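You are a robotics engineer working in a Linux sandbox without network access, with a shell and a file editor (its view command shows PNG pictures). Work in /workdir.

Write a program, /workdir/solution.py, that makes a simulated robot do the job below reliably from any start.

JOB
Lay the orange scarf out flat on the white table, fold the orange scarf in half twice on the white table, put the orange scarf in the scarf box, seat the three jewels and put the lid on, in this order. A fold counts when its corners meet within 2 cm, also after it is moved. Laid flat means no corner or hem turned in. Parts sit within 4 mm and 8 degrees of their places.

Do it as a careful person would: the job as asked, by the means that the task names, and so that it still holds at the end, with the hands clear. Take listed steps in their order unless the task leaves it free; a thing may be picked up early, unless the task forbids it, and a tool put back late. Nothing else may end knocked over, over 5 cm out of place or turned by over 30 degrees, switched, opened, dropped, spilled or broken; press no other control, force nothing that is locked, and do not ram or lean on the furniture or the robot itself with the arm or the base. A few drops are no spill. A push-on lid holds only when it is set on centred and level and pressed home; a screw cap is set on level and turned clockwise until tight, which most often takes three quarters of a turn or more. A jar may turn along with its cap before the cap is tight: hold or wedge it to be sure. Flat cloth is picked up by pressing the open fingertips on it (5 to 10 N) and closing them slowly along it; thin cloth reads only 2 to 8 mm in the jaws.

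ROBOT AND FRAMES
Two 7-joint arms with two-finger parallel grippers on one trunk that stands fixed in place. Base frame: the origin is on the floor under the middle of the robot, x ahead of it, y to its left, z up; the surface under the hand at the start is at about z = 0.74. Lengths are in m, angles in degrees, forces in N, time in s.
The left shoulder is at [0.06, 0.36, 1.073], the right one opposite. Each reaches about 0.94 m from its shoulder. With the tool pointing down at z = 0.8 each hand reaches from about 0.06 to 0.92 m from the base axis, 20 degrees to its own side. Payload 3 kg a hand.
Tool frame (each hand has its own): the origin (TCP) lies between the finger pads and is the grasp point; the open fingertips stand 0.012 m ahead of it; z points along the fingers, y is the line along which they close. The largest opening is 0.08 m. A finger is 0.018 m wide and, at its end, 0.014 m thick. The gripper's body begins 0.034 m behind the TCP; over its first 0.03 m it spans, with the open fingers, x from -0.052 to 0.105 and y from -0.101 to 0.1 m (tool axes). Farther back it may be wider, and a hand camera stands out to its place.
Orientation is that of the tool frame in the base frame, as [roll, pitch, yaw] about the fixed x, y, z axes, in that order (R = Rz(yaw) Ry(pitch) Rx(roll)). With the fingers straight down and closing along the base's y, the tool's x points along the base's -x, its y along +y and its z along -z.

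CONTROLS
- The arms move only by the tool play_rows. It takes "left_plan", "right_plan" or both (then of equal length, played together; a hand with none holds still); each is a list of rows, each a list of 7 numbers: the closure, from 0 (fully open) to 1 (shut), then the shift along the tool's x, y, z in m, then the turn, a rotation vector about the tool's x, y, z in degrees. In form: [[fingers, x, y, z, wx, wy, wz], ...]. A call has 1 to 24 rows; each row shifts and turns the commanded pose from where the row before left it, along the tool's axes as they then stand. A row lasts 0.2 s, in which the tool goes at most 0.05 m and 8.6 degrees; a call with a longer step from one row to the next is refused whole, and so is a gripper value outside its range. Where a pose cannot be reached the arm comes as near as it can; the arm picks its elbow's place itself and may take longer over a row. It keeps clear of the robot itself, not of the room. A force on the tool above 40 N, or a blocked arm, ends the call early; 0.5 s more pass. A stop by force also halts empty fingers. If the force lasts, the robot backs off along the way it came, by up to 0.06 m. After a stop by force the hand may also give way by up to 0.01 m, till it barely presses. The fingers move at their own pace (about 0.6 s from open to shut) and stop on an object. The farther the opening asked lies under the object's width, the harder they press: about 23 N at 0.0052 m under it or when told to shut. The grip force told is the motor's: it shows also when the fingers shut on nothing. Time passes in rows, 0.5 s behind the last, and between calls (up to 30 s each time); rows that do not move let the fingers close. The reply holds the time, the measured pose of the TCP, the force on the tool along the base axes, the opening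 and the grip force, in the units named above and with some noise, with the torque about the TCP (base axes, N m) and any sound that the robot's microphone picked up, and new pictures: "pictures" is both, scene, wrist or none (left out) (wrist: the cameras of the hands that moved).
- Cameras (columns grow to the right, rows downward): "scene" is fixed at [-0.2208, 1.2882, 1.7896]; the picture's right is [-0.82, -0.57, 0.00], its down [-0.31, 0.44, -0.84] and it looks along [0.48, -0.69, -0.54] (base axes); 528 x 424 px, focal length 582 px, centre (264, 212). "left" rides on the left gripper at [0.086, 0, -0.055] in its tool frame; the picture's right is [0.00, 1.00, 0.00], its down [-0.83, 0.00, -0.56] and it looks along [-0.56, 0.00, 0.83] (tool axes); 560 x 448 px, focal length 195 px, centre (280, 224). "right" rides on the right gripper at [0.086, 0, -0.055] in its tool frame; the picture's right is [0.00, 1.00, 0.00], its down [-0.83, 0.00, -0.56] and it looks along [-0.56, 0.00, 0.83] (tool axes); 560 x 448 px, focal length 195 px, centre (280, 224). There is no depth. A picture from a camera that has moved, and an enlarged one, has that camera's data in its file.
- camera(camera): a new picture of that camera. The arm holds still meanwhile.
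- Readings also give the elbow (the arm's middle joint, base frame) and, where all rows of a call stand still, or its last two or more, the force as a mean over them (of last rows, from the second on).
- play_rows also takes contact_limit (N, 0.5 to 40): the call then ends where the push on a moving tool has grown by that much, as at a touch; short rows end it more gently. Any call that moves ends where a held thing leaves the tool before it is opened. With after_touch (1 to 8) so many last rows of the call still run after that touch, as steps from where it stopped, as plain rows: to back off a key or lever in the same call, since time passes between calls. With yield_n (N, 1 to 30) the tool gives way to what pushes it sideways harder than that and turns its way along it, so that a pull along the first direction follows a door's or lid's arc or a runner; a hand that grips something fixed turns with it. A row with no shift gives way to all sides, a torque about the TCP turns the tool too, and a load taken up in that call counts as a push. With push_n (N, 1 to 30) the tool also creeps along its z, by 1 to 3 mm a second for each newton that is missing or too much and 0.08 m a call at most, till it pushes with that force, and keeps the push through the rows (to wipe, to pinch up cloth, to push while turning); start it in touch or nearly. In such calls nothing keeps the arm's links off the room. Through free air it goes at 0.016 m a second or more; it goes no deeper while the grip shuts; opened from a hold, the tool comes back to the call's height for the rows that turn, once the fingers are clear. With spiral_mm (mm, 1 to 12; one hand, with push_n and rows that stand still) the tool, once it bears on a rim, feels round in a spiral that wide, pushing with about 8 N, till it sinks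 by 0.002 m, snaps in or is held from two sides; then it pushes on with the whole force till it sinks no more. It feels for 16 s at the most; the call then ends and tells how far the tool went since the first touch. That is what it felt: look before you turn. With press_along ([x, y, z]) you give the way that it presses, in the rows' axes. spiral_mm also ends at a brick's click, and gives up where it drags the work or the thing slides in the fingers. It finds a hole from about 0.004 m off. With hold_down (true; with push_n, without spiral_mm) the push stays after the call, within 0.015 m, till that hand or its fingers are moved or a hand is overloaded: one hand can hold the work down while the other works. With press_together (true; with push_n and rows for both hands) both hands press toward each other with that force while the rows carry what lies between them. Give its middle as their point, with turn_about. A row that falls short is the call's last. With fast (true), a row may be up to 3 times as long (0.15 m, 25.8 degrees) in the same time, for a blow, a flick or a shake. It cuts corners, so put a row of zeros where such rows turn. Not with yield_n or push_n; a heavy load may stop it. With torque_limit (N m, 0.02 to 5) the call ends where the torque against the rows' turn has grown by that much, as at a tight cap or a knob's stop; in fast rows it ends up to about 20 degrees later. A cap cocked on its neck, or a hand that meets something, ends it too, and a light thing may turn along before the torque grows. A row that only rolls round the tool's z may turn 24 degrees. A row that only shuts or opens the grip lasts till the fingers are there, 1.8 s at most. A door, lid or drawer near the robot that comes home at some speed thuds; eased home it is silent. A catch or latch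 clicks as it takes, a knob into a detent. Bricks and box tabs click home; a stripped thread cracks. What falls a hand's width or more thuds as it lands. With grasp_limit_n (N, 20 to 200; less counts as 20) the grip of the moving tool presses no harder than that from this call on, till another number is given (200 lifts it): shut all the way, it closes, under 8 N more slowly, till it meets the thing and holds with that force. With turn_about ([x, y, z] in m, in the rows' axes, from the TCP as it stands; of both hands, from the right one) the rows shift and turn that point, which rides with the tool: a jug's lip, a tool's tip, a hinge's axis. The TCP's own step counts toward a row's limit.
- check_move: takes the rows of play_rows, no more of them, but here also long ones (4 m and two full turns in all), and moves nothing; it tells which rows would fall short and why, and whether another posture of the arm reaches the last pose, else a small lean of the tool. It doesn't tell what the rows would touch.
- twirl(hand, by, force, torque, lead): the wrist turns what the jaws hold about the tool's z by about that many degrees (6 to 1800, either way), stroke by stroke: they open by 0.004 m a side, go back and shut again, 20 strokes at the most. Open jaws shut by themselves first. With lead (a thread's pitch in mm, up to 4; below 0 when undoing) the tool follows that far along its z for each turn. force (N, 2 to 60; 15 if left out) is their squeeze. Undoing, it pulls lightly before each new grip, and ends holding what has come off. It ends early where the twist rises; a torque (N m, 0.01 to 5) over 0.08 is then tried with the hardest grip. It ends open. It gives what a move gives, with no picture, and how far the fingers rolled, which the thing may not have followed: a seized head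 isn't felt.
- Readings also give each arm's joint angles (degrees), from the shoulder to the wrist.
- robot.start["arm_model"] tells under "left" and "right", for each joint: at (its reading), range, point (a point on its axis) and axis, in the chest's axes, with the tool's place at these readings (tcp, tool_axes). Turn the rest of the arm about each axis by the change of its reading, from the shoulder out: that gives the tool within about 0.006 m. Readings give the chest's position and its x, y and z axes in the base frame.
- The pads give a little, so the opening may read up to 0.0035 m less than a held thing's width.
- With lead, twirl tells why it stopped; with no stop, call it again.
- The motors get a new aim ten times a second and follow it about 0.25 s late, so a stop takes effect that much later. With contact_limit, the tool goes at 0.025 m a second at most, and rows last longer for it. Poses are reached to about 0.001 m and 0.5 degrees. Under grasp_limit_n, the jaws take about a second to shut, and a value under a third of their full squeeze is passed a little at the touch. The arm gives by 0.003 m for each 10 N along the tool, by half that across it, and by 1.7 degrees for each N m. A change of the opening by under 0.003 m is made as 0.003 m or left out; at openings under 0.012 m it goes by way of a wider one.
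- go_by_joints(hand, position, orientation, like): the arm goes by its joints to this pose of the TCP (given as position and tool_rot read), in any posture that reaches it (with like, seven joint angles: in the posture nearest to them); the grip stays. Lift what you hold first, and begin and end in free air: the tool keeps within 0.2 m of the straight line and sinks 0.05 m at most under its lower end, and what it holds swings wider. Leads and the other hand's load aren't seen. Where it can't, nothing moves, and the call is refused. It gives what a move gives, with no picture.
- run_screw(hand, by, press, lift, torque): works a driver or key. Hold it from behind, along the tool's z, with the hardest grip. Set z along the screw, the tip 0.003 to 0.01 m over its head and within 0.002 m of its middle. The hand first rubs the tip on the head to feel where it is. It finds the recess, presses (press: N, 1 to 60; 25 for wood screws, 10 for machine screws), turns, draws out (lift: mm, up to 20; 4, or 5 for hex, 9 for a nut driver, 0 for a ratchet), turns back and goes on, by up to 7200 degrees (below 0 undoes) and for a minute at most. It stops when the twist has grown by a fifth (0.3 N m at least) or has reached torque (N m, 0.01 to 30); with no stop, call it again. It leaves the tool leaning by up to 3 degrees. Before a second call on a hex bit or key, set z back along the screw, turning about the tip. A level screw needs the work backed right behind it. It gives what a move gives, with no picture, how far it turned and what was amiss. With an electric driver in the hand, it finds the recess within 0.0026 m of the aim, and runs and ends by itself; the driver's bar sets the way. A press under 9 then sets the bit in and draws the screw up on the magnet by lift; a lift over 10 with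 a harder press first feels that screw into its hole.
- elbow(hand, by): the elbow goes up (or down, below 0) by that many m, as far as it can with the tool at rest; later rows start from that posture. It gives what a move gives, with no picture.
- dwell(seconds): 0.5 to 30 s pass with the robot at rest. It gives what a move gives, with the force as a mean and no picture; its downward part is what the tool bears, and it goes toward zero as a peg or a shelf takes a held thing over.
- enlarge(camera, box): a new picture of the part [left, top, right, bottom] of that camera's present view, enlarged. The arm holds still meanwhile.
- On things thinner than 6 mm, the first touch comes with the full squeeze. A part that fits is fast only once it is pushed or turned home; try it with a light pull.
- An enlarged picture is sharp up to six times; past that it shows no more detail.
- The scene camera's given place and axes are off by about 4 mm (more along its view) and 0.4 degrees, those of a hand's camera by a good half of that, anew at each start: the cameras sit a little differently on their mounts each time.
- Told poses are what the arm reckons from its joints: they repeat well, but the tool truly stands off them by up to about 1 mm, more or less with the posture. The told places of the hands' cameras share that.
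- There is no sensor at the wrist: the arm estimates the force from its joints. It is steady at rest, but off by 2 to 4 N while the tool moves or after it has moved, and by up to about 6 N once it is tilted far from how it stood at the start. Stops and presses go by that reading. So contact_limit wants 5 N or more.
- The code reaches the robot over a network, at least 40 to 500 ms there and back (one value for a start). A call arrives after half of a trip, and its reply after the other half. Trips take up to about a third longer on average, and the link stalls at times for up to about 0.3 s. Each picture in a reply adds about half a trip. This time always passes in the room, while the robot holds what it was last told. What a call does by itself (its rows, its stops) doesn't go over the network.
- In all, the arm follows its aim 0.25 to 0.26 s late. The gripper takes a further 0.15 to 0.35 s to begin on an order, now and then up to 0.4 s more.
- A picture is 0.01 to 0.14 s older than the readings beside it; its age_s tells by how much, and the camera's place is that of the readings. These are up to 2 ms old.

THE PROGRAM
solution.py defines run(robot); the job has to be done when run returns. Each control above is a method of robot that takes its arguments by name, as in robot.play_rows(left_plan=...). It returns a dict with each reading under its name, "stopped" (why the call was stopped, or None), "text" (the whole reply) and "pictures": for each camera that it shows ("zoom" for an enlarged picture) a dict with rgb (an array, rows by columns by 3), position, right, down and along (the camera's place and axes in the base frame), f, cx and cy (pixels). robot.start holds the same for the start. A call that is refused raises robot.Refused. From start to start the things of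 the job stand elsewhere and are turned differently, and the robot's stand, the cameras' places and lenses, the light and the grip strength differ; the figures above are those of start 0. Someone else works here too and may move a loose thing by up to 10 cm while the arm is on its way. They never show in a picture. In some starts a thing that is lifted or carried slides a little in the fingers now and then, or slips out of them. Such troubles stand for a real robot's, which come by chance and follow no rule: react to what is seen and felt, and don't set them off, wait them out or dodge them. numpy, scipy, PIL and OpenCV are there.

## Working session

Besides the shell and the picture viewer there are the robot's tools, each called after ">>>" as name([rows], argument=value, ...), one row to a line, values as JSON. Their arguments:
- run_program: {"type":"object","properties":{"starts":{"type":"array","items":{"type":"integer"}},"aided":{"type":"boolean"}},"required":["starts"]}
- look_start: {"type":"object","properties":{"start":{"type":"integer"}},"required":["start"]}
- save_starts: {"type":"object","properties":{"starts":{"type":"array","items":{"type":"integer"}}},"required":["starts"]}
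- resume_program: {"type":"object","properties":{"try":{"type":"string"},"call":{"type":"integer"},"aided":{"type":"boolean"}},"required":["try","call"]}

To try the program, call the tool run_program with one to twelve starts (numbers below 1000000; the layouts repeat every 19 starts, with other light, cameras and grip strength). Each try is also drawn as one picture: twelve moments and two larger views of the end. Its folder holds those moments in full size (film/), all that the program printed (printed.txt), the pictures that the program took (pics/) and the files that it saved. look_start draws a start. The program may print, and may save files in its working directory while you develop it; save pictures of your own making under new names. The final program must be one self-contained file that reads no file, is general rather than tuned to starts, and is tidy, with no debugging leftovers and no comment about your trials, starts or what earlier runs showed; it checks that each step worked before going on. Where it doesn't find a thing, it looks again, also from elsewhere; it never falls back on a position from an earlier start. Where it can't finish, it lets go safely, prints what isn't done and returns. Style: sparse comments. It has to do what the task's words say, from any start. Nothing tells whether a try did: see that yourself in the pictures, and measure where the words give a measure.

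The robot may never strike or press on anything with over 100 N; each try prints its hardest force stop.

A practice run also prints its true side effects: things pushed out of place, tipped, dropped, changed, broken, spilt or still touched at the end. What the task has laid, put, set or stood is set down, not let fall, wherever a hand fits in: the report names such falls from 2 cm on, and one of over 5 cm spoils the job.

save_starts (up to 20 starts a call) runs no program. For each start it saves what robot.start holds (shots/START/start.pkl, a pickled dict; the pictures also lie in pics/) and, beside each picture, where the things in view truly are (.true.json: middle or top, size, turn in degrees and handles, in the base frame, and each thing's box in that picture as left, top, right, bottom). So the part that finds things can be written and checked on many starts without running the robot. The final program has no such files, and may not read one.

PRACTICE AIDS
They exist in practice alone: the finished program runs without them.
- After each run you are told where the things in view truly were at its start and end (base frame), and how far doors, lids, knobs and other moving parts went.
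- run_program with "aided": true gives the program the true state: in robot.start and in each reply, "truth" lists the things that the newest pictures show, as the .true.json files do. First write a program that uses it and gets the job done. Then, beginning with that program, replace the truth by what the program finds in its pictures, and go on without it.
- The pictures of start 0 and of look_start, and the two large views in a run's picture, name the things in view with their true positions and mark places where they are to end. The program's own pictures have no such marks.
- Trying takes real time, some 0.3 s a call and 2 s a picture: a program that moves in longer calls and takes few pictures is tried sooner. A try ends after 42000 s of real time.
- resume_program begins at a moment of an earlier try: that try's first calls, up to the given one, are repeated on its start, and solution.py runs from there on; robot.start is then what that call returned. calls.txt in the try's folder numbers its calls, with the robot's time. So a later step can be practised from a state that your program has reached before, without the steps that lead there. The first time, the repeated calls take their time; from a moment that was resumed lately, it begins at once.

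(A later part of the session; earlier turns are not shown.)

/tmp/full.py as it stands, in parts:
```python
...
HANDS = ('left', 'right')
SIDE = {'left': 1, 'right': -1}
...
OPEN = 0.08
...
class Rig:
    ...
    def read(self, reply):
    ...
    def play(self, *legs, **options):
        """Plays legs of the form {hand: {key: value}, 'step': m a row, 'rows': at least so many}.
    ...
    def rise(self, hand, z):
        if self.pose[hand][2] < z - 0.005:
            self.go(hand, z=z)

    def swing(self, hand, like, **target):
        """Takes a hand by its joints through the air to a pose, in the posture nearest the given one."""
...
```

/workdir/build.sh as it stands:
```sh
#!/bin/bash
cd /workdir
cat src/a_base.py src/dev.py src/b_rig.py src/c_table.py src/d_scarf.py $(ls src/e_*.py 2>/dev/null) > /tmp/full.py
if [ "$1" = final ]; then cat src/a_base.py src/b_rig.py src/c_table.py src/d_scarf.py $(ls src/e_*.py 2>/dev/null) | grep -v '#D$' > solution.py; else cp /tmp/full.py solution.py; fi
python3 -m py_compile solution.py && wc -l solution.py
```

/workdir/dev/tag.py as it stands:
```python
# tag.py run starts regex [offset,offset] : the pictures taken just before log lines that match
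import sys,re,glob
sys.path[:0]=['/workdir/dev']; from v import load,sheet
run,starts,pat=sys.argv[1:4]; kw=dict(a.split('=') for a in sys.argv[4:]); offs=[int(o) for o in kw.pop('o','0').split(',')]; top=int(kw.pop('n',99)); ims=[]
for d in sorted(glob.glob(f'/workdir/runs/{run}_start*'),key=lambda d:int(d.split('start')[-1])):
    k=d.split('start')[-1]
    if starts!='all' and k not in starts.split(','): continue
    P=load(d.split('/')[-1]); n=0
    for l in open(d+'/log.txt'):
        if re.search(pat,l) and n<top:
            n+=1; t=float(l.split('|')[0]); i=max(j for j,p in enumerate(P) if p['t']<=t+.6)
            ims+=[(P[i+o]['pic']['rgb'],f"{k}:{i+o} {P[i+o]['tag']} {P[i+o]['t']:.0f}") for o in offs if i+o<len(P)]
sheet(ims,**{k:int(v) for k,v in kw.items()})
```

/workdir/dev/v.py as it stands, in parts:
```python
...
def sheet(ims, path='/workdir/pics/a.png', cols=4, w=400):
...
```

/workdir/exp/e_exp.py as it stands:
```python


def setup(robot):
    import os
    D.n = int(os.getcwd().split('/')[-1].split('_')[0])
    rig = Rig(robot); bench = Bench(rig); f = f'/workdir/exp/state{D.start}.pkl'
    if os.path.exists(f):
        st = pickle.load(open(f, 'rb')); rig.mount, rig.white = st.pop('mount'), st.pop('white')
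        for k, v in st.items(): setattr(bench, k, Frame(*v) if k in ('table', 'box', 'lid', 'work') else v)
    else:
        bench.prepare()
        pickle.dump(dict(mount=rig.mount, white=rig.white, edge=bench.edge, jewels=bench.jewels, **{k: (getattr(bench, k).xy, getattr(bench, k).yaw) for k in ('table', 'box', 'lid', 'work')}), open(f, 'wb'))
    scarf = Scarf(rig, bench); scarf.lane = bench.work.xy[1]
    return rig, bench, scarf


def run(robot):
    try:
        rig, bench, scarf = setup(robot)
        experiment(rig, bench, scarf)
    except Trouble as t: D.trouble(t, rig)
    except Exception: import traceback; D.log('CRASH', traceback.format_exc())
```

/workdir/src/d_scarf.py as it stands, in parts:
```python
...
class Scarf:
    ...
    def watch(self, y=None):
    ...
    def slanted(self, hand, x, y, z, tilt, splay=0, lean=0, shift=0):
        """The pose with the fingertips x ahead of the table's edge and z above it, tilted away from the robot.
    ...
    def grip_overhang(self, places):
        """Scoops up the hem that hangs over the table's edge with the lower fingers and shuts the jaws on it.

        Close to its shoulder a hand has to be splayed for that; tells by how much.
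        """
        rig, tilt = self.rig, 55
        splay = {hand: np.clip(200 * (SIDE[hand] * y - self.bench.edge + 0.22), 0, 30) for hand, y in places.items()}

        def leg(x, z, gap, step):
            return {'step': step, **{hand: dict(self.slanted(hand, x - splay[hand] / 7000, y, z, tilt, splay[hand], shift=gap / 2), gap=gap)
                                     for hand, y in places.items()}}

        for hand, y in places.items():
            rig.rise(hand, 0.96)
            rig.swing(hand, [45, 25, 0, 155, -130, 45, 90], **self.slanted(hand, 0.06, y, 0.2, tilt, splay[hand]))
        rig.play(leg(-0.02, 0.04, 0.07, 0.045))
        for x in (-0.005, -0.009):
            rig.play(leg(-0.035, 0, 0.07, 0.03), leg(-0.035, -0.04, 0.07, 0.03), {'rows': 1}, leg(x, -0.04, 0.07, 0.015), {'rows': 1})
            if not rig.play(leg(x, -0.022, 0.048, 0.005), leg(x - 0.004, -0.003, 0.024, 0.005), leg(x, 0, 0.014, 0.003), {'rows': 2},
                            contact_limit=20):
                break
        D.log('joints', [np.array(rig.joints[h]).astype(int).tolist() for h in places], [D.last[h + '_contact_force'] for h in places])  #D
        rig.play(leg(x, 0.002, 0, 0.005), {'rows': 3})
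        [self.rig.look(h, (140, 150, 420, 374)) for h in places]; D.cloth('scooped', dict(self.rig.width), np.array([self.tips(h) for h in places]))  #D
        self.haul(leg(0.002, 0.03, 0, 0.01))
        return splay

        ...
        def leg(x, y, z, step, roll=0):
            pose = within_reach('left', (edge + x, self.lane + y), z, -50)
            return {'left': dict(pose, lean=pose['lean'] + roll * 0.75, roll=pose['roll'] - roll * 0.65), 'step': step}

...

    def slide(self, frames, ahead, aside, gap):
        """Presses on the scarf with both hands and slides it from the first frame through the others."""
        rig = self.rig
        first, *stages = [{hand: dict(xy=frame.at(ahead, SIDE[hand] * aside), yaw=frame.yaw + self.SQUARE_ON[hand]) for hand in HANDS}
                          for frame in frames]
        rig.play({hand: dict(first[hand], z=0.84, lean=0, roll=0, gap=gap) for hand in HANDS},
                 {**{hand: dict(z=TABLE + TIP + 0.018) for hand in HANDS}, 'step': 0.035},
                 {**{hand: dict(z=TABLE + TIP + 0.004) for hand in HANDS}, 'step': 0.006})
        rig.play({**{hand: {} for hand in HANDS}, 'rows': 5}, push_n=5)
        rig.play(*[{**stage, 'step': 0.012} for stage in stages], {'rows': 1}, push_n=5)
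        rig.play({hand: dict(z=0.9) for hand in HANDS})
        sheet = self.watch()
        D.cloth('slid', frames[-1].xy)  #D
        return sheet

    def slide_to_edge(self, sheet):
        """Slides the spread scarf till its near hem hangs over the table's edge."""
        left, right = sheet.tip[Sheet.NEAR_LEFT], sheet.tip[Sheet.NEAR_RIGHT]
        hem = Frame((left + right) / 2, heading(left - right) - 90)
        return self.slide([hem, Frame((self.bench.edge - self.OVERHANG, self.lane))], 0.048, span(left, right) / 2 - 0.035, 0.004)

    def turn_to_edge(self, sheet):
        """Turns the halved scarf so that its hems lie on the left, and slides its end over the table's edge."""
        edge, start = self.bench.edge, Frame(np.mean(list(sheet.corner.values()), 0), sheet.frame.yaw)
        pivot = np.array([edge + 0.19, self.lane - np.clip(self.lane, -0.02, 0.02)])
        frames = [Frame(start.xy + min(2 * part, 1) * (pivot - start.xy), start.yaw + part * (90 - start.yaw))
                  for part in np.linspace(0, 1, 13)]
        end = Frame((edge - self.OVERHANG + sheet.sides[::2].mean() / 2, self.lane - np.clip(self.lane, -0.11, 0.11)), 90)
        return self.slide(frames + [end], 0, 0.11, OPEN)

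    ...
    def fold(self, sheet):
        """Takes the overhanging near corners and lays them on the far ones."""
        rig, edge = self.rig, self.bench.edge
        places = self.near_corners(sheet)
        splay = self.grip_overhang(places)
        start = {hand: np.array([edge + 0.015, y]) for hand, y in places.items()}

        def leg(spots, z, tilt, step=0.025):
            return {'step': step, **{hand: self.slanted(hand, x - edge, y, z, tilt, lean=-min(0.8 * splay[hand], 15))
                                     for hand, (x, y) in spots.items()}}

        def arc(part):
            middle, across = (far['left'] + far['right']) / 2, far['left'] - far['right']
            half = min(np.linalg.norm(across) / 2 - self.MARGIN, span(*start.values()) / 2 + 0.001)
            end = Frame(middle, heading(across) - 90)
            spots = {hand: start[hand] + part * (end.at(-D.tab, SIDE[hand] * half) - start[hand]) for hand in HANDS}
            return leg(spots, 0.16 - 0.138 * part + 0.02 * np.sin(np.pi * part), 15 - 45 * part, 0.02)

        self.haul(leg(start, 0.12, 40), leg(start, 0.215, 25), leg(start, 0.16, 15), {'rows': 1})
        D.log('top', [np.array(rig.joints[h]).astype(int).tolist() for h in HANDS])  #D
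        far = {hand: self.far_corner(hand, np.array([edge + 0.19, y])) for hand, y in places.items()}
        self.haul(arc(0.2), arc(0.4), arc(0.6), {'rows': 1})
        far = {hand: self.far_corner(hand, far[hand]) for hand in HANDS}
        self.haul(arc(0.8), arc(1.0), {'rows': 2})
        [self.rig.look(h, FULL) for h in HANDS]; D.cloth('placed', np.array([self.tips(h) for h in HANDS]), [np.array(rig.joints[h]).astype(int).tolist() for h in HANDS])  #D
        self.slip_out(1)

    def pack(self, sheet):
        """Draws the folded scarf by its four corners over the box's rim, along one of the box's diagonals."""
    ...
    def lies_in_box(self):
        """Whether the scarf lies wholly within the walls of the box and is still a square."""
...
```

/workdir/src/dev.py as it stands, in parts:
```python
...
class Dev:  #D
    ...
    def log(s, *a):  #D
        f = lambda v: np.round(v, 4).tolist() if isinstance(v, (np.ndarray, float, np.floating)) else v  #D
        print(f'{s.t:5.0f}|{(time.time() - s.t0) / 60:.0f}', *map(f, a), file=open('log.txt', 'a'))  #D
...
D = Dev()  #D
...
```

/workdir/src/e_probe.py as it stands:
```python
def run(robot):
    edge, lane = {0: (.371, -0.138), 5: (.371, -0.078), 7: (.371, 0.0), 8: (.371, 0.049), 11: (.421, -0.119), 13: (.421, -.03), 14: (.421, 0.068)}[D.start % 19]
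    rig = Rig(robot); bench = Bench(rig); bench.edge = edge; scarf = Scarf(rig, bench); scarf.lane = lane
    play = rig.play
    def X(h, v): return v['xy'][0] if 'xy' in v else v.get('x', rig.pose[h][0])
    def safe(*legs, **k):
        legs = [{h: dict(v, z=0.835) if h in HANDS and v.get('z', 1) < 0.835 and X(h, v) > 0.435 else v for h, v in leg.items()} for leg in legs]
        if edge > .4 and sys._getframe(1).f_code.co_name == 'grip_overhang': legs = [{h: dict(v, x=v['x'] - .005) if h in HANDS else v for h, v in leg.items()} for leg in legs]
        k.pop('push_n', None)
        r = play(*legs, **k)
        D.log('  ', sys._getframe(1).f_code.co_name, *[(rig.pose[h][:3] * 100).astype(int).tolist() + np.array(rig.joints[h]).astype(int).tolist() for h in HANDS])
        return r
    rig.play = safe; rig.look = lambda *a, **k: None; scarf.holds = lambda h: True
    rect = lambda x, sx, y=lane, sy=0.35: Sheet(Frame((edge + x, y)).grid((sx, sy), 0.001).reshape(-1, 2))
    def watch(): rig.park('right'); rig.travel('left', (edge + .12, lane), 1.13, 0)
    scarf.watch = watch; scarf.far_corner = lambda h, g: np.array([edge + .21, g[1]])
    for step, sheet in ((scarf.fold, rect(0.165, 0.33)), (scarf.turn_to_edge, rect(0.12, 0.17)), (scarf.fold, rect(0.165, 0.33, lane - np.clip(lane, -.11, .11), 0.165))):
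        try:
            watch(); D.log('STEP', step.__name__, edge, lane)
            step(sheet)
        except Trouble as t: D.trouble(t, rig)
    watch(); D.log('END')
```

```bash
cd /workdir && python3 - <<'EOF'
p='src/d_scarf.py'; s=open(p).read()
def rep(a,b):
    global s
    assert s.count(a)==1,(a,s.count(a)); s=s.replace(a,b)
rep("""        splay = {hand: np.clip(200 * (SIDE[hand] * y - self.bench.edge + 0.22), 0, 30) for hand, y in places.items()}
""","""        least = 0 if places['left'] - places['right'] > 0.25 else -14
        splay = {hand: np.clip(200 * (SIDE[hand] * y - self.bench.edge + 0.22), least, 30 if least == 0 else least) for hand, y in places.items()}
""")
rep("x - splay[hand] / 7000","x - abs(splay[hand]) / 7000")
rep("""        def leg(spots, z, tilt, step=0.025):
            return {'step': step, **{hand: self.slanted(hand, x - edge, y, z, tilt, lean=-min(0.8 * splay[hand], 15))
                                     for hand, (x, y) in spots.items()}}
""","""        def leg(spots, z, tilt, step=0.025, part=0):
            part = max(part, D.v[2])
            return {'step': step, **{hand: self.slanted(hand, x - edge, y, z, tilt, (1 - part) * splay[hand], -part * min(0.8 * splay[hand], D.v[3]))
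                                     for hand, (x, y) in spots.items()}}
""")
rep("15 - 45 * part, 0.02)","D.v[1] - (D.v[1] + 30) * part, 0.02, part)")
rep("leg(start, 0.12, 40), leg(start, 0.215, 25), leg(start, 0.16, 15)","leg(start, 0.12, 45), leg(start, 0.215, D.v[0]), leg(start, 0.16, D.v[1])")
rep("""    def slide(self, frames, ahead, aside, gap):""","""    def slide(self, frames, ahead, aside, gap, lean=0):""")
rep("dict(first[hand], z=0.84, lean=0, roll=0, gap=gap)","dict(first[hand], z=0.84, lean=lean * (hand == 'left'), roll=0, gap=gap)")
rep("pivot = np.array([edge + 0.19,","pivot = np.array([edge + 0.18,")
rep("self.slide(frames + [end], 0, 0.11, OPEN)","self.slide(frames + [end], 0, 0.12, OPEN, 15)")
open(p,'w').write(s)
p='src/e_probe.py'; s=open(p).read()
rep("""    edge, lane = {0: (.371, -0.138), 5: (.371, -0.078), 7: (.371, 0.0), 8: (.371, 0.049), 11: (.421, -0.119), 13: (.421, -.03), 14: (.421, 0.068)}[D.start % 19]
""","""    V = (40, 35, 0, 15), (40, 35, 1, 15), (25, 15, 0, 15), (40, 35, 0, 0)
    edge, lane, v = {0: (.371, -0.138, 0), 5: (.371, -0.138, 1), 7: (.371, -0.138, 2), 8: (.371, -0.138, 3), 11: (.421, -0.119, 0), 13: (.371, -.078, 0), 14: (.421, 0.068, 0), 16: (.371, .049, 0), 17: (.421, -.03, 0)}[D.start % 19]
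    D.v = V[v]
""")
rep("and X(h, v) > 0.435 else","and (X(h, v) > 0.435 or sys._getframe(3).f_code.co_name == 'slide' or sys._getframe(1).f_code.co_name == 'slide') else")
rep("        legs = [{h: dict(v, z=0.835)","        sl = sys._getframe(1).f_code.co_name == 'slide'\n        legs = [{h: dict(v, z=0.835)")
rep("sys._getframe(3).f_code.co_name == 'slide' or sys._getframe(1).f_code.co_name == 'slide'","sl")
rep("np.array([edge + .21, g[1]])","np.array([edge + .21, Y[h]])")
rep("            watch(); D.log('STEP'","            Y = {h: sheet.corner[1, SIDE[h]][1] for h in HANDS}\n            watch(); D.log('STEP'")
open(p,'w').write(s)
EOF
./build.sh
```

```text
1443 solution.py
```

>>> run_program(starts=[0,5,7,8,11,13,14,16,17])

```text
start 0: the program ran to its end; ended at 99 s after 38 calls; force stops 0; side effects: none; picture: runs/036_start0/film.png
truly, at the start (base frame, m): orange scarf middle [0.652, 0.003, 0.756], its own corners [[0.654, 0.109, 0.741], [0.726, 0.046, 0.741], [0.629, -0.033, 0.773], [0.673, 0.074, 0.767]], 25% lying open; white table top [0.685, 0.04, 0.74], turned 0.0 degrees; scarf box inside top [0.602, 0.358, 0.744], turned -65.0 degrees; scarf box middle [0.614, 0.333, 0.763], turned -155.0 degrees; scarf box lid middle [0.762, -0.361, 0.761], turned 109.0 degrees; scarf ring middle [0.499, -0.017, 0.752], turned -67.0 degrees; round brooch middle [0.484, -0.106, 0.749], turned -86.0 degrees; square brooch middle [0.507, -0.329, 0.749], turned 110.0 degrees
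truly, at the end (base frame, m): orange scarf middle [0.652, 0.003, 0.756], its own corners [[0.654, 0.109, 0.741], [0.726, 0.046, 0.741], [0.629, -0.033, 0.773], [0.673, 0.074, 0.767]], 25% lying open; white table top [0.685, 0.04, 0.74], turned 0.0 degrees; scarf box inside top [0.602, 0.358, 0.744], turned -65.0 degrees; scarf box middle [0.614, 0.333, 0.763], turned -155.0 degrees; scarf box lid middle [0.762, -0.361, 0.761], turned 109.0 degrees; scarf ring middle [0.499, -0.017, 0.752], turned -67.0 degrees; round brooch middle [0.484, -0.106, 0.749], turned -86.0 degrees; square brooch middle [0.507, -0.329, 0.749], turned 110.0 degrees

start 5: the program ran to its end; ended at 107 s after 38 calls; force stops 0; side effects: none; picture: runs/036_start5/film.png
truly, at the start (base frame, m): orange scarf middle [0.629, -0.106, 0.763], its own corners [[0.613, 0.015, 0.741], [0.693, -0.059, 0.746], [0.597, -0.141, 0.752], [0.646, -0.048, 0.783]], 21% lying open; white table top [0.685, -0.01, 0.74], turned 0.0 degrees; scarf box inside top [0.725, 0.383, 0.744], turned -68.0 degrees; scarf box middle [0.736, 0.357, 0.763], turned -158.0 degrees; scarf box lid middle [0.683, -0.386, 0.761], turned -25.0 degrees; scarf ring middle [0.479, -0.114, 0.752], turned 82.0 degrees; round brooch middle [0.454, -0.557, 0.749], turned -5.0 degrees; square brooch middle [0.468, -0.266, 0.749], turned 56.0 degrees
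truly, at the end (base frame, m): orange scarf middle [0.629, -0.106, 0.763], its own corners [[0.613, 0.015, 0.741], [0.693, -0.059, 0.746], [0.597, -0.141, 0.752], [0.646, -0.048, 0.783]], 21% lying open; white table top [0.685, -0.01, 0.74], turned 0.0 degrees; scarf box inside top [0.725, 0.383, 0.744], turned -68.0 degrees; scarf box middle [0.736, 0.357, 0.763], turned -158.0 degrees; scarf box lid middle [0.683, -0.386, 0.761], turned -25.0 degrees; scarf ring middle [0.479, -0.114, 0.752], turned 82.0 degrees; round brooch middle [0.454, -0.557, 0.749], turned -5.0 degrees; square brooch middle [0.468, -0.266, 0.749], turned 56.0 degrees

start 7: the program ran to its end; ended at 98 s after 37 calls; force stops 0; side effects: none; picture: runs/036_start7/film.png
truly, at the start (base frame, m): orange scarf middle [0.616, 0.0, 0.763], its own corners [[0.624, 0.125, 0.741], [0.702, 0.049, 0.741], [0.566, -0.035, 0.75], [0.618, 0.042, 0.793]], 20% lying open; white table top [0.685, 0.04, 0.74], turned 0.0 degrees; scarf box inside top [0.66, 0.328, 0.744], turned 23.0 degrees; scarf box middle [0.686, 0.339, 0.763], turned -67.0 degrees; scarf box lid middle [0.763, -0.255, 0.761], turned 80.0 degrees; scarf ring middle [0.782, 0.023, 0.752], turned -125.0 degrees; round brooch middle [0.515, -0.177, 0.749], turned -75.0 degrees; square brooch middle [0.475, -0.343, 0.749], turned -76.0 degrees
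truly, at the end (base frame, m): orange scarf middle [0.616, 0.0, 0.763], its own corners [[0.624, 0.125, 0.741], [0.702, 0.049, 0.741], [0.566, -0.035, 0.75], [0.618, 0.042, 0.793]], 20% lying open; white table top [0.685, 0.04, 0.74], turned 0.0 degrees; scarf box inside top [0.66, 0.328, 0.744], turned 23.0 degrees; scarf box middle [0.686, 0.339, 0.763], turned -67.0 degrees; scarf box lid middle [0.763, -0.255, 0.761], turned 80.0 degrees; scarf ring middle [0.782, 0.023, 0.752], turned -125.0 degrees; round brooch middle [0.515, -0.177, 0.749], turned -75.0 degrees; square brooch middle [0.475, -0.343, 0.749], turned -76.0 degrees

start 8: the program ran to its end; ended at 80 s after 31 calls; force stops 0; side effects: none; picture: runs/036_start8/film.png
truly, at the start (base frame, m): orange scarf middle [0.64, 0.104, 0.762], its own corners [[0.628, 0.217, 0.741], [0.707, 0.137, 0.741], [0.609, 0.08, 0.776], [0.607, 0.17, 0.79]], 21% lying open; white table top [0.685, 0.14, 0.74], turned 0.0 degrees; scarf box inside top [0.708, 0.476, 0.744], turned -74.0 degrees; scarf box middle [0.716, 0.449, 0.763], turned -164.0 degrees; scarf box lid middle [0.675, -0.205, 0.761], turned -90.0 degrees; scarf ring middle [0.482, -0.028, 0.752], turned -168.0 degrees; round brooch middle [0.582, -0.357, 0.749], turned -178.0 degrees; square brooch middle [0.463, -0.232, 0.749], turned -35.0 degrees
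truly, at the end (base frame, m): orange scarf middle [0.64, 0.104, 0.762], its own corners [[0.628, 0.217, 0.741], [0.707, 0.137, 0.741], [0.609, 0.08, 0.776], [0.607, 0.17, 0.79]], 21% lying open; white table top [0.685, 0.14, 0.74], turned 0.0 degrees; scarf box inside top [0.708, 0.476, 0.744], turned -74.0 degrees; scarf box middle [0.716, 0.449, 0.763], turned -164.0 degrees; scarf box lid middle [0.675, -0.205, 0.761], turned -90.0 degrees; scarf ring middle [0.482, -0.028, 0.752], turned -168.0 degrees; round brooch middle [0.582, -0.357, 0.749], turned -178.0 degrees; square brooch middle [0.463, -0.232, 0.749], turned -35.0 degrees

start 11: the program ran to its end; ended at 105 s after 38 calls; force stops 0; side effects: none; picture: runs/036_start11/film.png
truly, at the start (base frame, m): orange scarf middle [0.616, 0.0, 0.763], its own corners [[0.624, 0.125, 0.741], [0.702, 0.049, 0.741], [0.566, -0.035, 0.75], [0.618, 0.042, 0.793]], 20% lying open; white table top [0.685, 0.04, 0.74], turned 0.0 degrees; scarf box inside top [0.755, 0.299, 0.744], turned 159.0 degrees; scarf box middle [0.729, 0.309, 0.763], turned 69.0 degrees; scarf box lid middle [0.637, -0.392, 0.761], turned 172.0 degrees; scarf ring middle [0.507, -0.147, 0.752], turned -154.0 degrees; round brooch middle [0.461, -0.45, 0.749], turned -79.0 degrees; square brooch middle [0.46, -0.202, 0.749], turned 79.0 degrees
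truly, at the end (base frame, m): orange scarf middle [0.616, 0.0, 0.763], its own corners [[0.624, 0.125, 0.741], [0.702, 0.049, 0.741], [0.566, -0.035, 0.75], [0.618, 0.042, 0.793]], 20% lying open; white table top [0.685, 0.04, 0.74], turned 0.0 degrees; scarf box inside top [0.755, 0.299, 0.744], turned 159.0 degrees; scarf box middle [0.729, 0.309, 0.763], turned 69.0 degrees; scarf box lid middle [0.627, -0.455, 0.761], turned 172.0 degrees; scarf ring middle [0.507, -0.147, 0.752], turned -154.0 degrees; round brooch middle [0.461, -0.45, 0.749], turned -79.0 degrees; square brooch middle [0.46, -0.202, 0.749], turned 79.0 degrees

start 13: the program ran to its end; ended at 112 s after 38 calls; force stops 0; side effects: none; picture: runs/036_start13/film.png
truly, at the start (base frame, m): orange scarf middle [0.664, -0.002, 0.761], its own corners [[0.662, 0.105, 0.741], [0.753, 0.035, 0.741], [0.572, -0.147, 0.741], [0.681, 0.059, 0.8]], 21% lying open; white table top [0.685, 0.04, 0.74], turned 0.0 degrees; scarf box inside top [0.714, 0.354, 0.744], turned 110.0 degrees; scarf box middle [0.704, 0.38, 0.763], turned 20.0 degrees; scarf box lid middle [0.723, -0.319, 0.761], turned -142.0 degrees; scarf ring middle [0.47, -0.285, 0.752], turned 46.0 degrees; round brooch middle [0.471, 0.092, 0.749], turned 144.0 degrees; square brooch middle [0.495, -0.361, 0.749], turned -63.0 degrees
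truly, at the end (base frame, m): orange scarf middle [0.664, -0.002, 0.761], its own corners [[0.662, 0.105, 0.741], [0.753, 0.035, 0.741], [0.572, -0.147, 0.741], [0.681, 0.059, 0.8]], 21% lying open; white table top [0.685, 0.04, 0.74], turned 0.0 degrees; scarf box inside top [0.714, 0.354, 0.744], turned 110.0 degrees; scarf box middle [0.704, 0.38, 0.763], turned 20.0 degrees; scarf box lid middle [0.723, -0.319, 0.761], turned -142.0 degrees; scarf ring middle [0.47, -0.285, 0.752], turned 46.0 degrees; round brooch middle [0.471, 0.092, 0.749], turned 144.0 degrees; square brooch middle [0.495, -0.361, 0.749], turned -63.0 degrees

start 14: the program ran to its end; ended at 116 s after 40 calls; force stops 0; side effects: none; picture: runs/036_start14/film.png
truly, at the start (base frame, m): orange scarf middle [0.616, 0.0, 0.763], its own corners [[0.624, 0.125, 0.741], [0.702, 0.049, 0.741], [0.566, -0.035, 0.75], [0.618, 0.042, 0.793]], 20% lying open; white table top [0.685, 0.04, 0.74], turned 0.0 degrees; scarf box inside top [0.653, 0.327, 0.744], turned 78.0 degrees; scarf box middle [0.658, 0.355, 0.763], turned -12.0 degrees; scarf box lid middle [0.684, -0.401, 0.761], turned 107.0 degrees; scarf ring middle [0.5, -0.076, 0.752], turned -1.0 degrees; round brooch middle [0.466, -0.394, 0.749], turned 135.0 degrees; square brooch middle [0.558, -0.163, 0.749], turned 65.0 degrees
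truly, at the end (base frame, m): orange scarf middle [0.616, 0.0, 0.762], its own corners [[0.624, 0.125, 0.741], [0.702, 0.049, 0.741], [0.566, -0.035, 0.75], [0.617, 0.042, 0.793]], 21% lying open; white table top [0.685, 0.04, 0.74], turned 0.0 degrees; scarf box inside top [0.653, 0.327, 0.744], turned 78.0 degrees; scarf box middle [0.658, 0.355, 0.763], turned -12.0 degrees; scarf box lid middle [0.684, -0.401, 0.761], turned 107.0 degrees; scarf ring middle [0.5, -0.076, 0.752], turned -1.0 degrees; round brooch middle [0.466, -0.394, 0.749], turned 135.0 degrees; square brooch middle [0.558, -0.163, 0.749], turned 65.0 degrees

start 16: the program ran to its end; ended at 71 s after 28 calls; force stops 0; side effects: none; picture: runs/036_start16/film.png
truly, at the start (base frame, m): orange scarf middle [0.634, -0.006, 0.761], its own corners [[0.633, 0.096, 0.741], [0.718, 0.047, 0.741], [0.602, -0.068, 0.767], [0.615, 0.049, 0.759]], 21% lying open; white table top [0.685, -0.01, 0.74], turned 0.0 degrees; scarf box inside top [0.65, 0.323, 0.744], turned -58.0 degrees; scarf box middle [0.665, 0.299, 0.763], turned -148.0 degrees; scarf box lid middle [0.755, -0.36, 0.761], turned -44.0 degrees; scarf ring middle [0.529, -0.051, 0.752], turned -2.0 degrees; round brooch middle [0.509, -0.43, 0.749], turned -14.0 degrees; square brooch middle [0.46, -0.169, 0.749], turned -103.0 degrees
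truly, at the end (base frame, m): orange scarf middle [0.634, -0.006, 0.761], its own corners [[0.633, 0.096, 0.741], [0.718, 0.047, 0.741], [0.602, -0.068, 0.767], [0.615, 0.049, 0.759]], 21% lying open; scarf box inside top [0.65, 0.323, 0.744], turned -58.0 degrees; scarf box middle [0.665, 0.299, 0.763], turned -148.0 degrees; scarf box lid middle [0.755, -0.36, 0.761], turned -44.0 degrees; scarf ring middle [0.529, -0.051, 0.752], turned -2.0 degrees; round brooch middle [0.509, -0.43, 0.749], turned -14.0 degrees; square brooch middle [0.46, -0.169, 0.749], turned -103.0 degrees

start 17: the program ran to its end; ended at 100 s after 38 calls; force stops 0; side effects: none; picture: runs/036_start17/film.png
truly, at the start (base frame, m): orange scarf middle [0.565, -0.026, 0.759], its own corners [[0.608, 0.077, 0.741], [0.654, -0.004, 0.741], [0.517, -0.048, 0.771], [0.578, 0.024, 0.774]], 20% lying open; white table top [0.685, -0.06, 0.74], turned 0.0 degrees; scarf box inside top [0.743, 0.292, 0.744], turned -71.0 degrees; scarf box middle [0.752, 0.266, 0.763], turned -161.0 degrees; scarf box lid middle [0.754, -0.402, 0.761], turned 89.0 degrees; scarf ring middle [0.487, -0.216, 0.752], turned 30.0 degrees; round brooch middle [0.511, -0.282, 0.749], turned -122.0 degrees; square brooch middle [0.496, -0.482, 0.749], turned 162.0 degrees
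truly, at the end (base frame, m): orange scarf middle [0.565, -0.026, 0.759], its own corners [[0.608, 0.077, 0.741], [0.654, -0.004, 0.741], [0.517, -0.048, 0.771], [0.578, 0.024, 0.774]], 20% lying open; white table top [0.685, -0.06, 0.74], turned 0.0 degrees; scarf box inside top [0.743, 0.292, 0.744], turned -71.0 degrees; scarf box middle [0.752, 0.266, 0.763], turned -161.0 degrees; scarf box lid middle [0.754, -0.402, 0.761], turned 89.0 degrees; scarf ring middle [0.487, -0.216, 0.752], turned 30.0 degrees; round brooch middle [0.511, -0.282, 0.749], turned -122.0 degrees; square brooch middle [0.496, -0.482, 0.749], turned 162.0 degrees
```

```bash
cd /workdir; for s in 0 5 7 8 11 13 14 16 17; do echo == $s; grep -E 'STEP|TROUBLE|TEXT|CRASH| top |placed' runs/036_start$s/log.txt | sed -E 's/placed \[\[[^]]*\], \[[^]]*\]\]/placed/; s/ T None.*//; s/, /,/g; s/hand out of reach,approached as far as the arm can//' | cut -c1-150; grep -E '  slide ' runs/036_start$s/log.txt | sed -n 3p | sed 's/, /,/g'; done
```

```text
== 0
    6|0 STEP fold 0.371 -0.138
   26|1 top [[33,0,14,149,-77,25,28],[124,40,-110,159,-128,-15,90]]
   28|1    TEXT ['right : row 7 (row 7: joint 5,6 at its end (1 is at the shoulder); short by 0.013 m and 4.0 degrees)']
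   29|1    TEXT ['right : row 1 (row 1: joint 5,6 at its end (1 is at the shoulder); short by 0.013 m and 4.0 degrees)']
   29|1 TROUBLE a hand did not reach its pose ['run','fold','haul','safe','play'] {'left': [0.473,0.024,0.861,-89.897,0.1,1.8],'right': [0.456,-0.299,
   30|1    TEXT ['right : row 1 (row 1: joint 5,6 at its end (1 is at the shoulder); short by 0.032 m and 0.0 degrees)']
   39|1 STEP turn_to_edge 0.371 -0.138
   62|2 STEP fold 0.371 -0.138
   82|3 top [[15,-2,25,151,-95,14,28],[39,-6,-6,156,-107,12,32]]
   86|3 placed [[-5,45,36,98,-1,64,-59],[18,35,2,103,21,67,-78]]
   53|2    slide [40,-2,83,83,21,-32,139,-5,13,59] [64,-2,83,19,39,11,97,-11,43,-143]
== 5
    6|0 STEP fold 0.371 -0.138
   27|1 top [[32,0,15,149,-78,25,28],[-46,-36,60,164,-121,-7,54]]
   30|1    TEXT ['right : row 7 (row 7: joint 5,6 at its end (1 is at the shoulder); short by 0.011 m and 3.0 degrees)']
   30|1    TEXT ['right : row 1 (row 1: joint 5,6 at its end (1 is at the shoulder); short by 0.019 m and 6.0 degrees)']
   30|1 TROUBLE a hand did not reach its pose ['run','fold','haul','safe','play'] {'left': [0.478,0.024,0.857,-89.7,0.0,0.2],'right': [0.457,-0.298,0.
   31|1    TEXT ['right : row 1 (row 1: joint 5,6 at its end (1 is at the shoulder); short by 0.032 m and 0.0 degrees)']
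   42|1 STEP turn_to_edge 0.371 -0.138
   66|2 STEP fold 0.371 -0.138
   88|3 top [[13,-1,26,150,-106,12,48],[39,-6,-6,155,-118,10,54]]
   93|3 placed [[-12,49,45,98,-10,65,-53],[6,36,16,104,12,65,-73]]
   56|2    slide [40,-2,83,81,21,-30,139,-7,13,60] [64,-2,83,18,39,12,97,-11,44,-143]
== 7
    5|0 STEP fold 0.371 -0.138
   26|1 top [[39,0,6,149,-28,23,-18],[104,27,-100,147,-140,-30,92]]
   27|1    TEXT ['right : row 2 (row 2: joint 5,6 at its end (1 is at the shoulder); short by 0.006 m and 2.0 degrees)']
   27|1 TROUBLE a hand did not reach its pose ['run','fold','haul','safe','play'] {'left': [0.418,0.024,0.896,-89.951,0.502,5.6],'right': [0.413,-0.29
   28|1    TEXT ['right : row 1 (row 1: joint 5,6 at its end (1 is at the shoulder); short by 0.031 m and 1.0 degrees)']
   37|1 STEP turn_to_edge 0.371 -0.138
   60|2 STEP fold 0.371 -0.138
   80|3 top [[35,-2,8,154,-23,16,-38],[58,-8,-23,159,-32,16,-38]]
   85|3 placed [[-3,44,34,98,0,65,-60],[41,37,-23,102,36,73,-87]]
   52|2    slide [40,-2,83,92,24,-39,139,10,12,47] [64,-2,83,18,39,11,98,-10,43,-144]
== 8
    6|0 STEP fold 0.371 -0.138
   28|1 top [[35,0,11,149,-78,25,28],[124,39,-110,158,-130,-15,92]]
   30|1    TEXT ['right : row 8 (row 8: joint 5,6 at its end (1 is at the shoulder); short by 0.013 m and 4.0 degrees)']
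   31|1    TEXT ['right : row 1 (row 1: joint 5,6 at its end (1 is at the shoulder); short by 0.012 m and 4.0 degrees)']
   31|1 TROUBLE a hand did not reach its pose ['run','fold','haul','safe','play'] {'left': [0.484,0.024,0.853,-90.206,0.2,-1.8],'right': [0.467,-0.3,0
   32|1    TEXT ['right : row 2 (row 2: joint 5,6 at its end (1 is at the shoulder); short by 0.05 m and 1.0 degrees)']
   32|1 TROUBLE a hand did not reach its pose ['run','watch','park','untwist','safe','play'] {'left': [0.483,0.024,0.853,-90.106,0.2,-1.8],'right': [0
   33|1    TEXT ['right : row 2 (row 2: joint 5,6 at its end (1 is at the shoulder); short by 0.031 m and 0.0 degrees)']
   43|1 STEP fold 0.371 -0.138
   63|2 top [[16,-2,24,151,-94,13,27],[38,-7,-5,156,-106,12,31]]
   67|2 placed [[-4,44,35,99,-1,64,-59],[19,35,1,103,22,67,-79]]
== 11
    5|0 STEP fold 0.421 -0.119
   25|1 top [[39,2,0,145,-81,22,25],[1,-12,5,162,-103,12,33]]
   30|1 placed [[14,50,16,77,1,80,-63],[5,38,6,96,-11,77,-76]]
   43|2 STEP turn_to_edge 0.421 -0.119
   67|3 STEP fold 0.421 -0.119
   88|3 top [[37,1,-4,146,-99,11,25],[14,0,16,147,-103,10,28]]
   93|4 placed [[7,46,19,87,8,71,-67],[-5,49,33,89,-2,70,-62]]
   58|2    slide [45,0,83,73,23,-27,136,-3,12,51] [69,0,83,10,51,23,81,-23,52,-139]
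== 13
    6|0 STEP fold 0.371 -0.078
   28|1 top [[13,-7,26,156,-84,18,29],[42,-22,-24,170,-92,28,30]]
   33|1 placed [[1,41,26,97,-4,71,-60],[39,35,-26,106,7,72,-84]]
   46|2 STEP turn_to_edge 0.371 -0.078
   72|3 STEP fold 0.371 -0.078
   94|4 top [[27,-4,9,154,-100,12,30],[32,-4,4,154,-100,13,30]]
   98|4 placed [[7,38,18,101,11,65,-69],[10,37,14,101,14,65,-72]]
   62|3    slide [40,0,83,75,17,-28,143,-16,10,64] [64,0,83,36,41,-5,94,5,44,-151]
== 14
    5|0 STEP fold 0.421 0.068
   27|1 top [[11,-9,1,159,-107,11,33],[13,-1,20,151,-87,18,26]]
   32|1 placed [[8,39,5,95,-1,76,-77],[0,49,29,84,-9,78,-60]]
   45|2 STEP turn_to_edge 0.421 0.068
   75|4 STEP fold 0.421 0.068
   98|5 top [[14,1,18,147,-102,10,27],[14,1,17,147,-102,10,27]]
  103|5 placed [[-4,49,33,87,-3,71,-61],[-4,49,33,88,-3,71,-61]]
   59|3    slide [45,0,83,88,27,-40,136,21,13,32] [69,0,83,-1,59,44,78,-44,59,-129]
== 16
    4|0 STEP fold 0.371 0.049
    4|0 TROUBLE the left arm could not change its posture (it found no way there; nothing moved) ['run','fold','grip_overhang','swing'] {'left': [0.49
    5|0 STEP turn_to_edge 0.371 0.049
   33|1 STEP fold 0.371 0.049
   54|2 top [[27,-4,9,154,-99,12,29],[27,-4,9,153,-100,12,30]]
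   58|2 placed [[7,37,18,101,12,65,-70],[7,38,18,101,11,65,-70]]
   18|1    slide [40,0,83,102,26,-47,142,27,13,32] [64,0,83,16,42,17,93,-16,46,-138]
== 17
    4|0 STEP fold 0.421 -0.03
   23|1 top [[10,-4,17,154,-94,14,29],[17,-7,1,157,-109,10,34]]
   27|1 placed [[0,45,23,89,-6,76,-65],[8,40,7,93,3,75,-76]]
   39|2 STEP turn_to_edge 0.421 -0.03
   61|2 STEP fold 0.421 -0.03
   82|3 top [[46,1,-14,147,-101,10,27],[22,1,10,147,-101,11,26]]
   86|3 placed [[11,44,12,88,13,72,-71],[-2,48,29,87,0,71,-63]]
   53|2    slide [45,0,83,68,21,-24,137,-7,12,53] [69,0,83,10,51,25,79,-24,53,-137]
```

```bash
cd /workdir && mv src/e_probe.py exp/e_probe2.py && python3 - <<'EOF'
p='src/d_scarf.py'; s=open(p).read()
def rep(a,b):
    global s
    assert s.count(a)==1,(a,s.count(a)); s=s.replace(a,b)
rep("""        least = 0 if places['left'] - places['right'] > 0.25 else -14
        splay = {hand: np.clip(200 * (SIDE[hand] * y - self.bench.edge + 0.22), least, 30 if least == 0 else least) for hand, y in places.items()}
""","""        apart = places['left'] - places['right'] > 0.25
        splay = {hand: np.clip(200 * (SIDE[hand] * y - edge + 0.22), 0, 30) if apart else -14 for hand, y in places.items()}
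""")
rep("rig, tilt = self.rig, 55","rig, edge, tilt = self.rig, self.bench.edge, 55")
rep("Close to its shoulder a hand has to be splayed for that; tells by how much.","Close to its shoulder or to the other hand, a hand has to be splayed for that; tells by how much.")
rep("""        for hand, y in places.items():
            rig.rise(hand, 0.96)
            rig.swing(hand, [45, 25, 0, 155, -130, 45, 90], **self.slanted(hand, 0.06, y, 0.2, tilt, splay[hand]))
""","""        wide = {hand: y + SIDE[hand] * 0.05 * (not apart) for hand, y in places.items()}
        rig.play({hand: dict(xy=(edge + 0.13, y), z=0.97, yaw=self.SQUARE_ON[hand], lean=0, roll=0) for hand, y in wide.items()})
        for hand, y in wide.items():
            rig.swing(hand, [45, 25, 0, 155, -130, 45, 90], **self.slanted(hand, 0.06, y, 0.2, tilt, splay[hand]))
""")
rep("            part = max(part, D.v[2])\n","")
rep("D.v[3]","15"); rep("D.v[1] - (D.v[1] + 30) * part","35 - 65 * part"); rep("D.v[0]), leg(start, 0.16, D.v[1])","40), leg(start, 0.16, 35)")
rep("np.array([edge + 0.015, y])","np.array([0.44, y])"); rep("np.array([edge + 0.19, y])","np.array([0.62, y])")
open(p,'w').write(s)
EOF
cp exp/e_exp.py src/e_exp.py; cat >> src/e_exp.py <<'EOF'


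def experiment(rig, bench, scarf):
    scarf.fold(scarf.slide_to_edge(scarf.watch()))
    scarf.fold(scarf.turn_to_edge(scarf.watch()))
    scarf.pack(scarf.watch())
    D.log(scarf.lies_in_box())
EOF
./build.sh
```

```text
1444 solution.py
```

>>> resume_program(try="034_start70", call=117, aided=true)

```text
start 70: the program ran to its end; ended at 473 s after 97 calls; force stops 0; side effects: none; picture: runs/037_start70/film.png
truly, at the start (base frame, m): orange scarf middle [0.664, -0.002, 0.761], its own corners [[0.662, 0.105, 0.741], [0.753, 0.035, 0.741], [0.572, -0.147, 0.741], [0.681, 0.059, 0.8]], 21% lying open; white table top [0.685, 0.04, 0.74], turned 0.0 degrees; scarf box inside top [0.714, 0.354, 0.744], turned 110.0 degrees; scarf box middle [0.704, 0.38, 0.763], turned 20.0 degrees; scarf box lid middle [0.723, -0.319, 0.761], turned -142.0 degrees; scarf ring middle [0.47, -0.285, 0.752], turned 46.0 degrees; round brooch middle [0.471, 0.092, 0.749], turned 144.0 degrees; square brooch middle [0.495, -0.361, 0.749], turned -63.0 degrees
truly, at the end (base frame, m): orange scarf middle [0.688, 0.291, 0.763], its own corners [[0.641, 0.228, 0.756], [0.644, 0.221, 0.766], [0.758, 0.458, 0.754], [0.762, 0.461, 0.75]], 33% lying open; white table top [0.685, 0.04, 0.74], turned 0.0 degrees; scarf box inside top [0.714, 0.354, 0.744], turned 110.0 degrees; scarf box middle [0.704, 0.38, 0.763], turned 20.0 degrees; scarf box lid middle [0.723, -0.366, 0.761], turned -90.0 degrees; scarf ring middle [0.47, -0.285, 0.752], turned 46.0 degrees; round brooch middle [0.499, 0.518, 0.749], turned 144.0 degrees; square brooch middle [0.495, -0.361, 0.749], turned -63.0 degrees
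```

```bash
cd /workdir; ls -d runs/037*; python3 dev/s.py 037 all 'watch|slid|scooped|far |placed|pinched|in T|packed|TROUBLE|CRASH|TEXT|joints|K' 250
```

```text
runs/037_start70
== 70
312|57 watch 1.013 sides [351,352,351,352] miss [0,6,14,4] 0 T [[.792,-.178,.741],[.443,-.181,.741],[.442,.168,.743],[.794,.162,.741]] .99 d [340,349,349,352,490,492]
327|59 watch .948 sides [349,326,352,334] miss [0,0,14,5] -1 T [[.748,-.183,.741],[.401,-.178,.731],[.404,.169,.743],[.757,.158,.741]] .97 d [341,347,347,353,489,492]
327|59 slid [.4012,-.0058] T [[.748,-.183,.741],[.401,-.178,.731],[.404,.169,.743],[.757,.158,.741]] .97 d [341,347,347,353,489,492]
347|60 joints [[19,26,18,153,-139,59,81],[28,25,8,154,-141,56,86]] [[.8,-.6,-.7],[.5,-1.7,-1.0]]
349|61 scooped {L: .0016,R: .0016} [[.416,.1546,.7428],[.417,-.1703,.744]] T [[.747,-.183,.741],[.4,-.176,.755],[.405,.168,.751],[.754,.158,.741]] .97 d [341,344,347,349,486,490]
354|63 far L [.6452,.1522] [.6515,.1562] T [[.635,-.18,.741],[.429,-.177,.916],[.432,.169,.912],[.644,.155,.742]] .62 d [270,272,335,346,432,438]
354|63 far R [.6278,-.1772] [.6385,-.1828] T [[.635,-.18,.741],[.429,-.177,.916],[.432,.169,.912],[.644,.155,.742]] .62 d [270,272,335,346,432,438]
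357|64 far L [.6424,.1538] [.6468,.1567] T [[.635,-.18,.741],[.543,-.174,.856],[.552,.161,.85],[.644,.155,.742]] .53 d [141,147,335,335,362,367]
357|64 far R [.6288,-.1758] [.6366,-.1815] T [[.635,-.18,.741],[.542,-.174,.856],[.552,.161,.85],[.644,.155,.742]] .53 d [141,148,335,335,362,367]
360|65 placed [[.6207,.1447,.762],[.6092,-.1663,.7621]] [[1,53,20,84,-7,73,-66],[8,48,9,89,1,70,-73]] T [[.635,-.18,.741],[.619,-.171,.78],[.627,.159,.774],[.644,.156,.742]] .49 d [36,43,330,330,336,340]
373|66 watch .504 sides [358,173,343,177] miss [1,6,6,2] -2 T [[.635,-.181,.741],[.632,-.178,.742],[.638,.158,.754],[.644,.155,.742]] .5 d [4,13,333,336,336,339]
397|71 watch .476 sides [179,338,175,323] miss [0,3,6,7] 0 T [[.745,.086,.741],[.742,.083,.742],[.403,.076,.735],[.412,.084,.726]] .5 d [4,15,330,333,339,342]
397|71 slid [.5767,.0] T [[.745,.086,.741],[.742,.083,.742],[.403,.076,.735],[.412,.084,.726]] .5 d [4,15,330,333,339,342]
417|72 joints [[52,27,-5,146,-144,48,87],[52,27,-5,146,-144,48,88]] [[1.2,-1.8,-.4],[.7,-2.2,-.1]]
418|73 scooped {L: .0044,R: .0024} [[.4144,.0742,.7423],[.4148,-.0774,.7431]] T [[.745,.084,.741],[.741,.082,.742],[.399,.076,.755],[.406,.074,.746]] .5 d [4,11,335,339,342,346]
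424|75 far L [.6296,.0846] [.6375,.0892] T [[.633,.089,.741],[.63,.087,.742],[.429,.074,.917],[.436,.073,.907]] .31 d [3,12,255,258,266,269]
424|75 far R [.6578,-.0703] [.6595,-.0798] T [[.633,.089,.741],[.63,.087,.742],[.429,.074,.917],[.435,.073,.907]] .31 d [3,11,255,258,266,269]
427|76 far L [.6294,.0847] [.6371,.0894] T [[.633,.089,.741],[.63,.087,.742],[.544,.073,.856],[.542,.071,.846]] .27 d [3,10,137,140,143,146]
427|76 far R [.6493,-.0729] [.6541,-.0806] T [[.633,.089,.741],[.63,.087,.742],[.544,.073,.856],[.542,.071,.846]] .27 d [3,10,137,140,143,146]
430|77 placed [[.6113,.0722,.7616],[.6262,-.0669,.7618]] [[11,52,12,85,12,67,-72],[10,55,14,79,10,70,-71]] T [[.633,.089,.741],[.63,.087,.742],[.621,.075,.778],[.616,.072,.771]] .25 d [3,9,35,38,39,41]
443|78 watch .255 sides [179,174,175,175] miss [5,2,1,10] 3 T [[.633,.089,.741],[.63,.087,.742],[.639,.085,.743],[.629,.081,.754]] .25 d [3,7,9,13,15,15]
458|82 pinched {L: .0032} T [[.637,.099,.741],[.632,.093,.742],[.633,.088,.768],[.627,.073,.789]] .23 d [7,26,26,29,51,55]
465|85 in T [[.642,.227,.756],[.645,.219,.766],[.76,.458,.778],[.759,.443,.798]] .32 d [13,25,249,253,260,265]
472|85 packed 42595 10758 [-.1625,-.2035] [.0905,.0605] [218,245,216,280] [27,66,0,26] T [[.641,.228,.756],[.644,.221,.766],[.758,.458,.754],[.762,.461,.75]] .33 d [6,12,258,262,263,267]
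```

```bash
cd /workdir && python3 dev/tag.py 037 70 'scooped|placed|pinched' o=-1,0 cols=5 w=400 && cp pics/a.png pics/b.png && python3 dev/rect.py 037 70 'watch' cols=5 w=400
```

```text
(no output)
```

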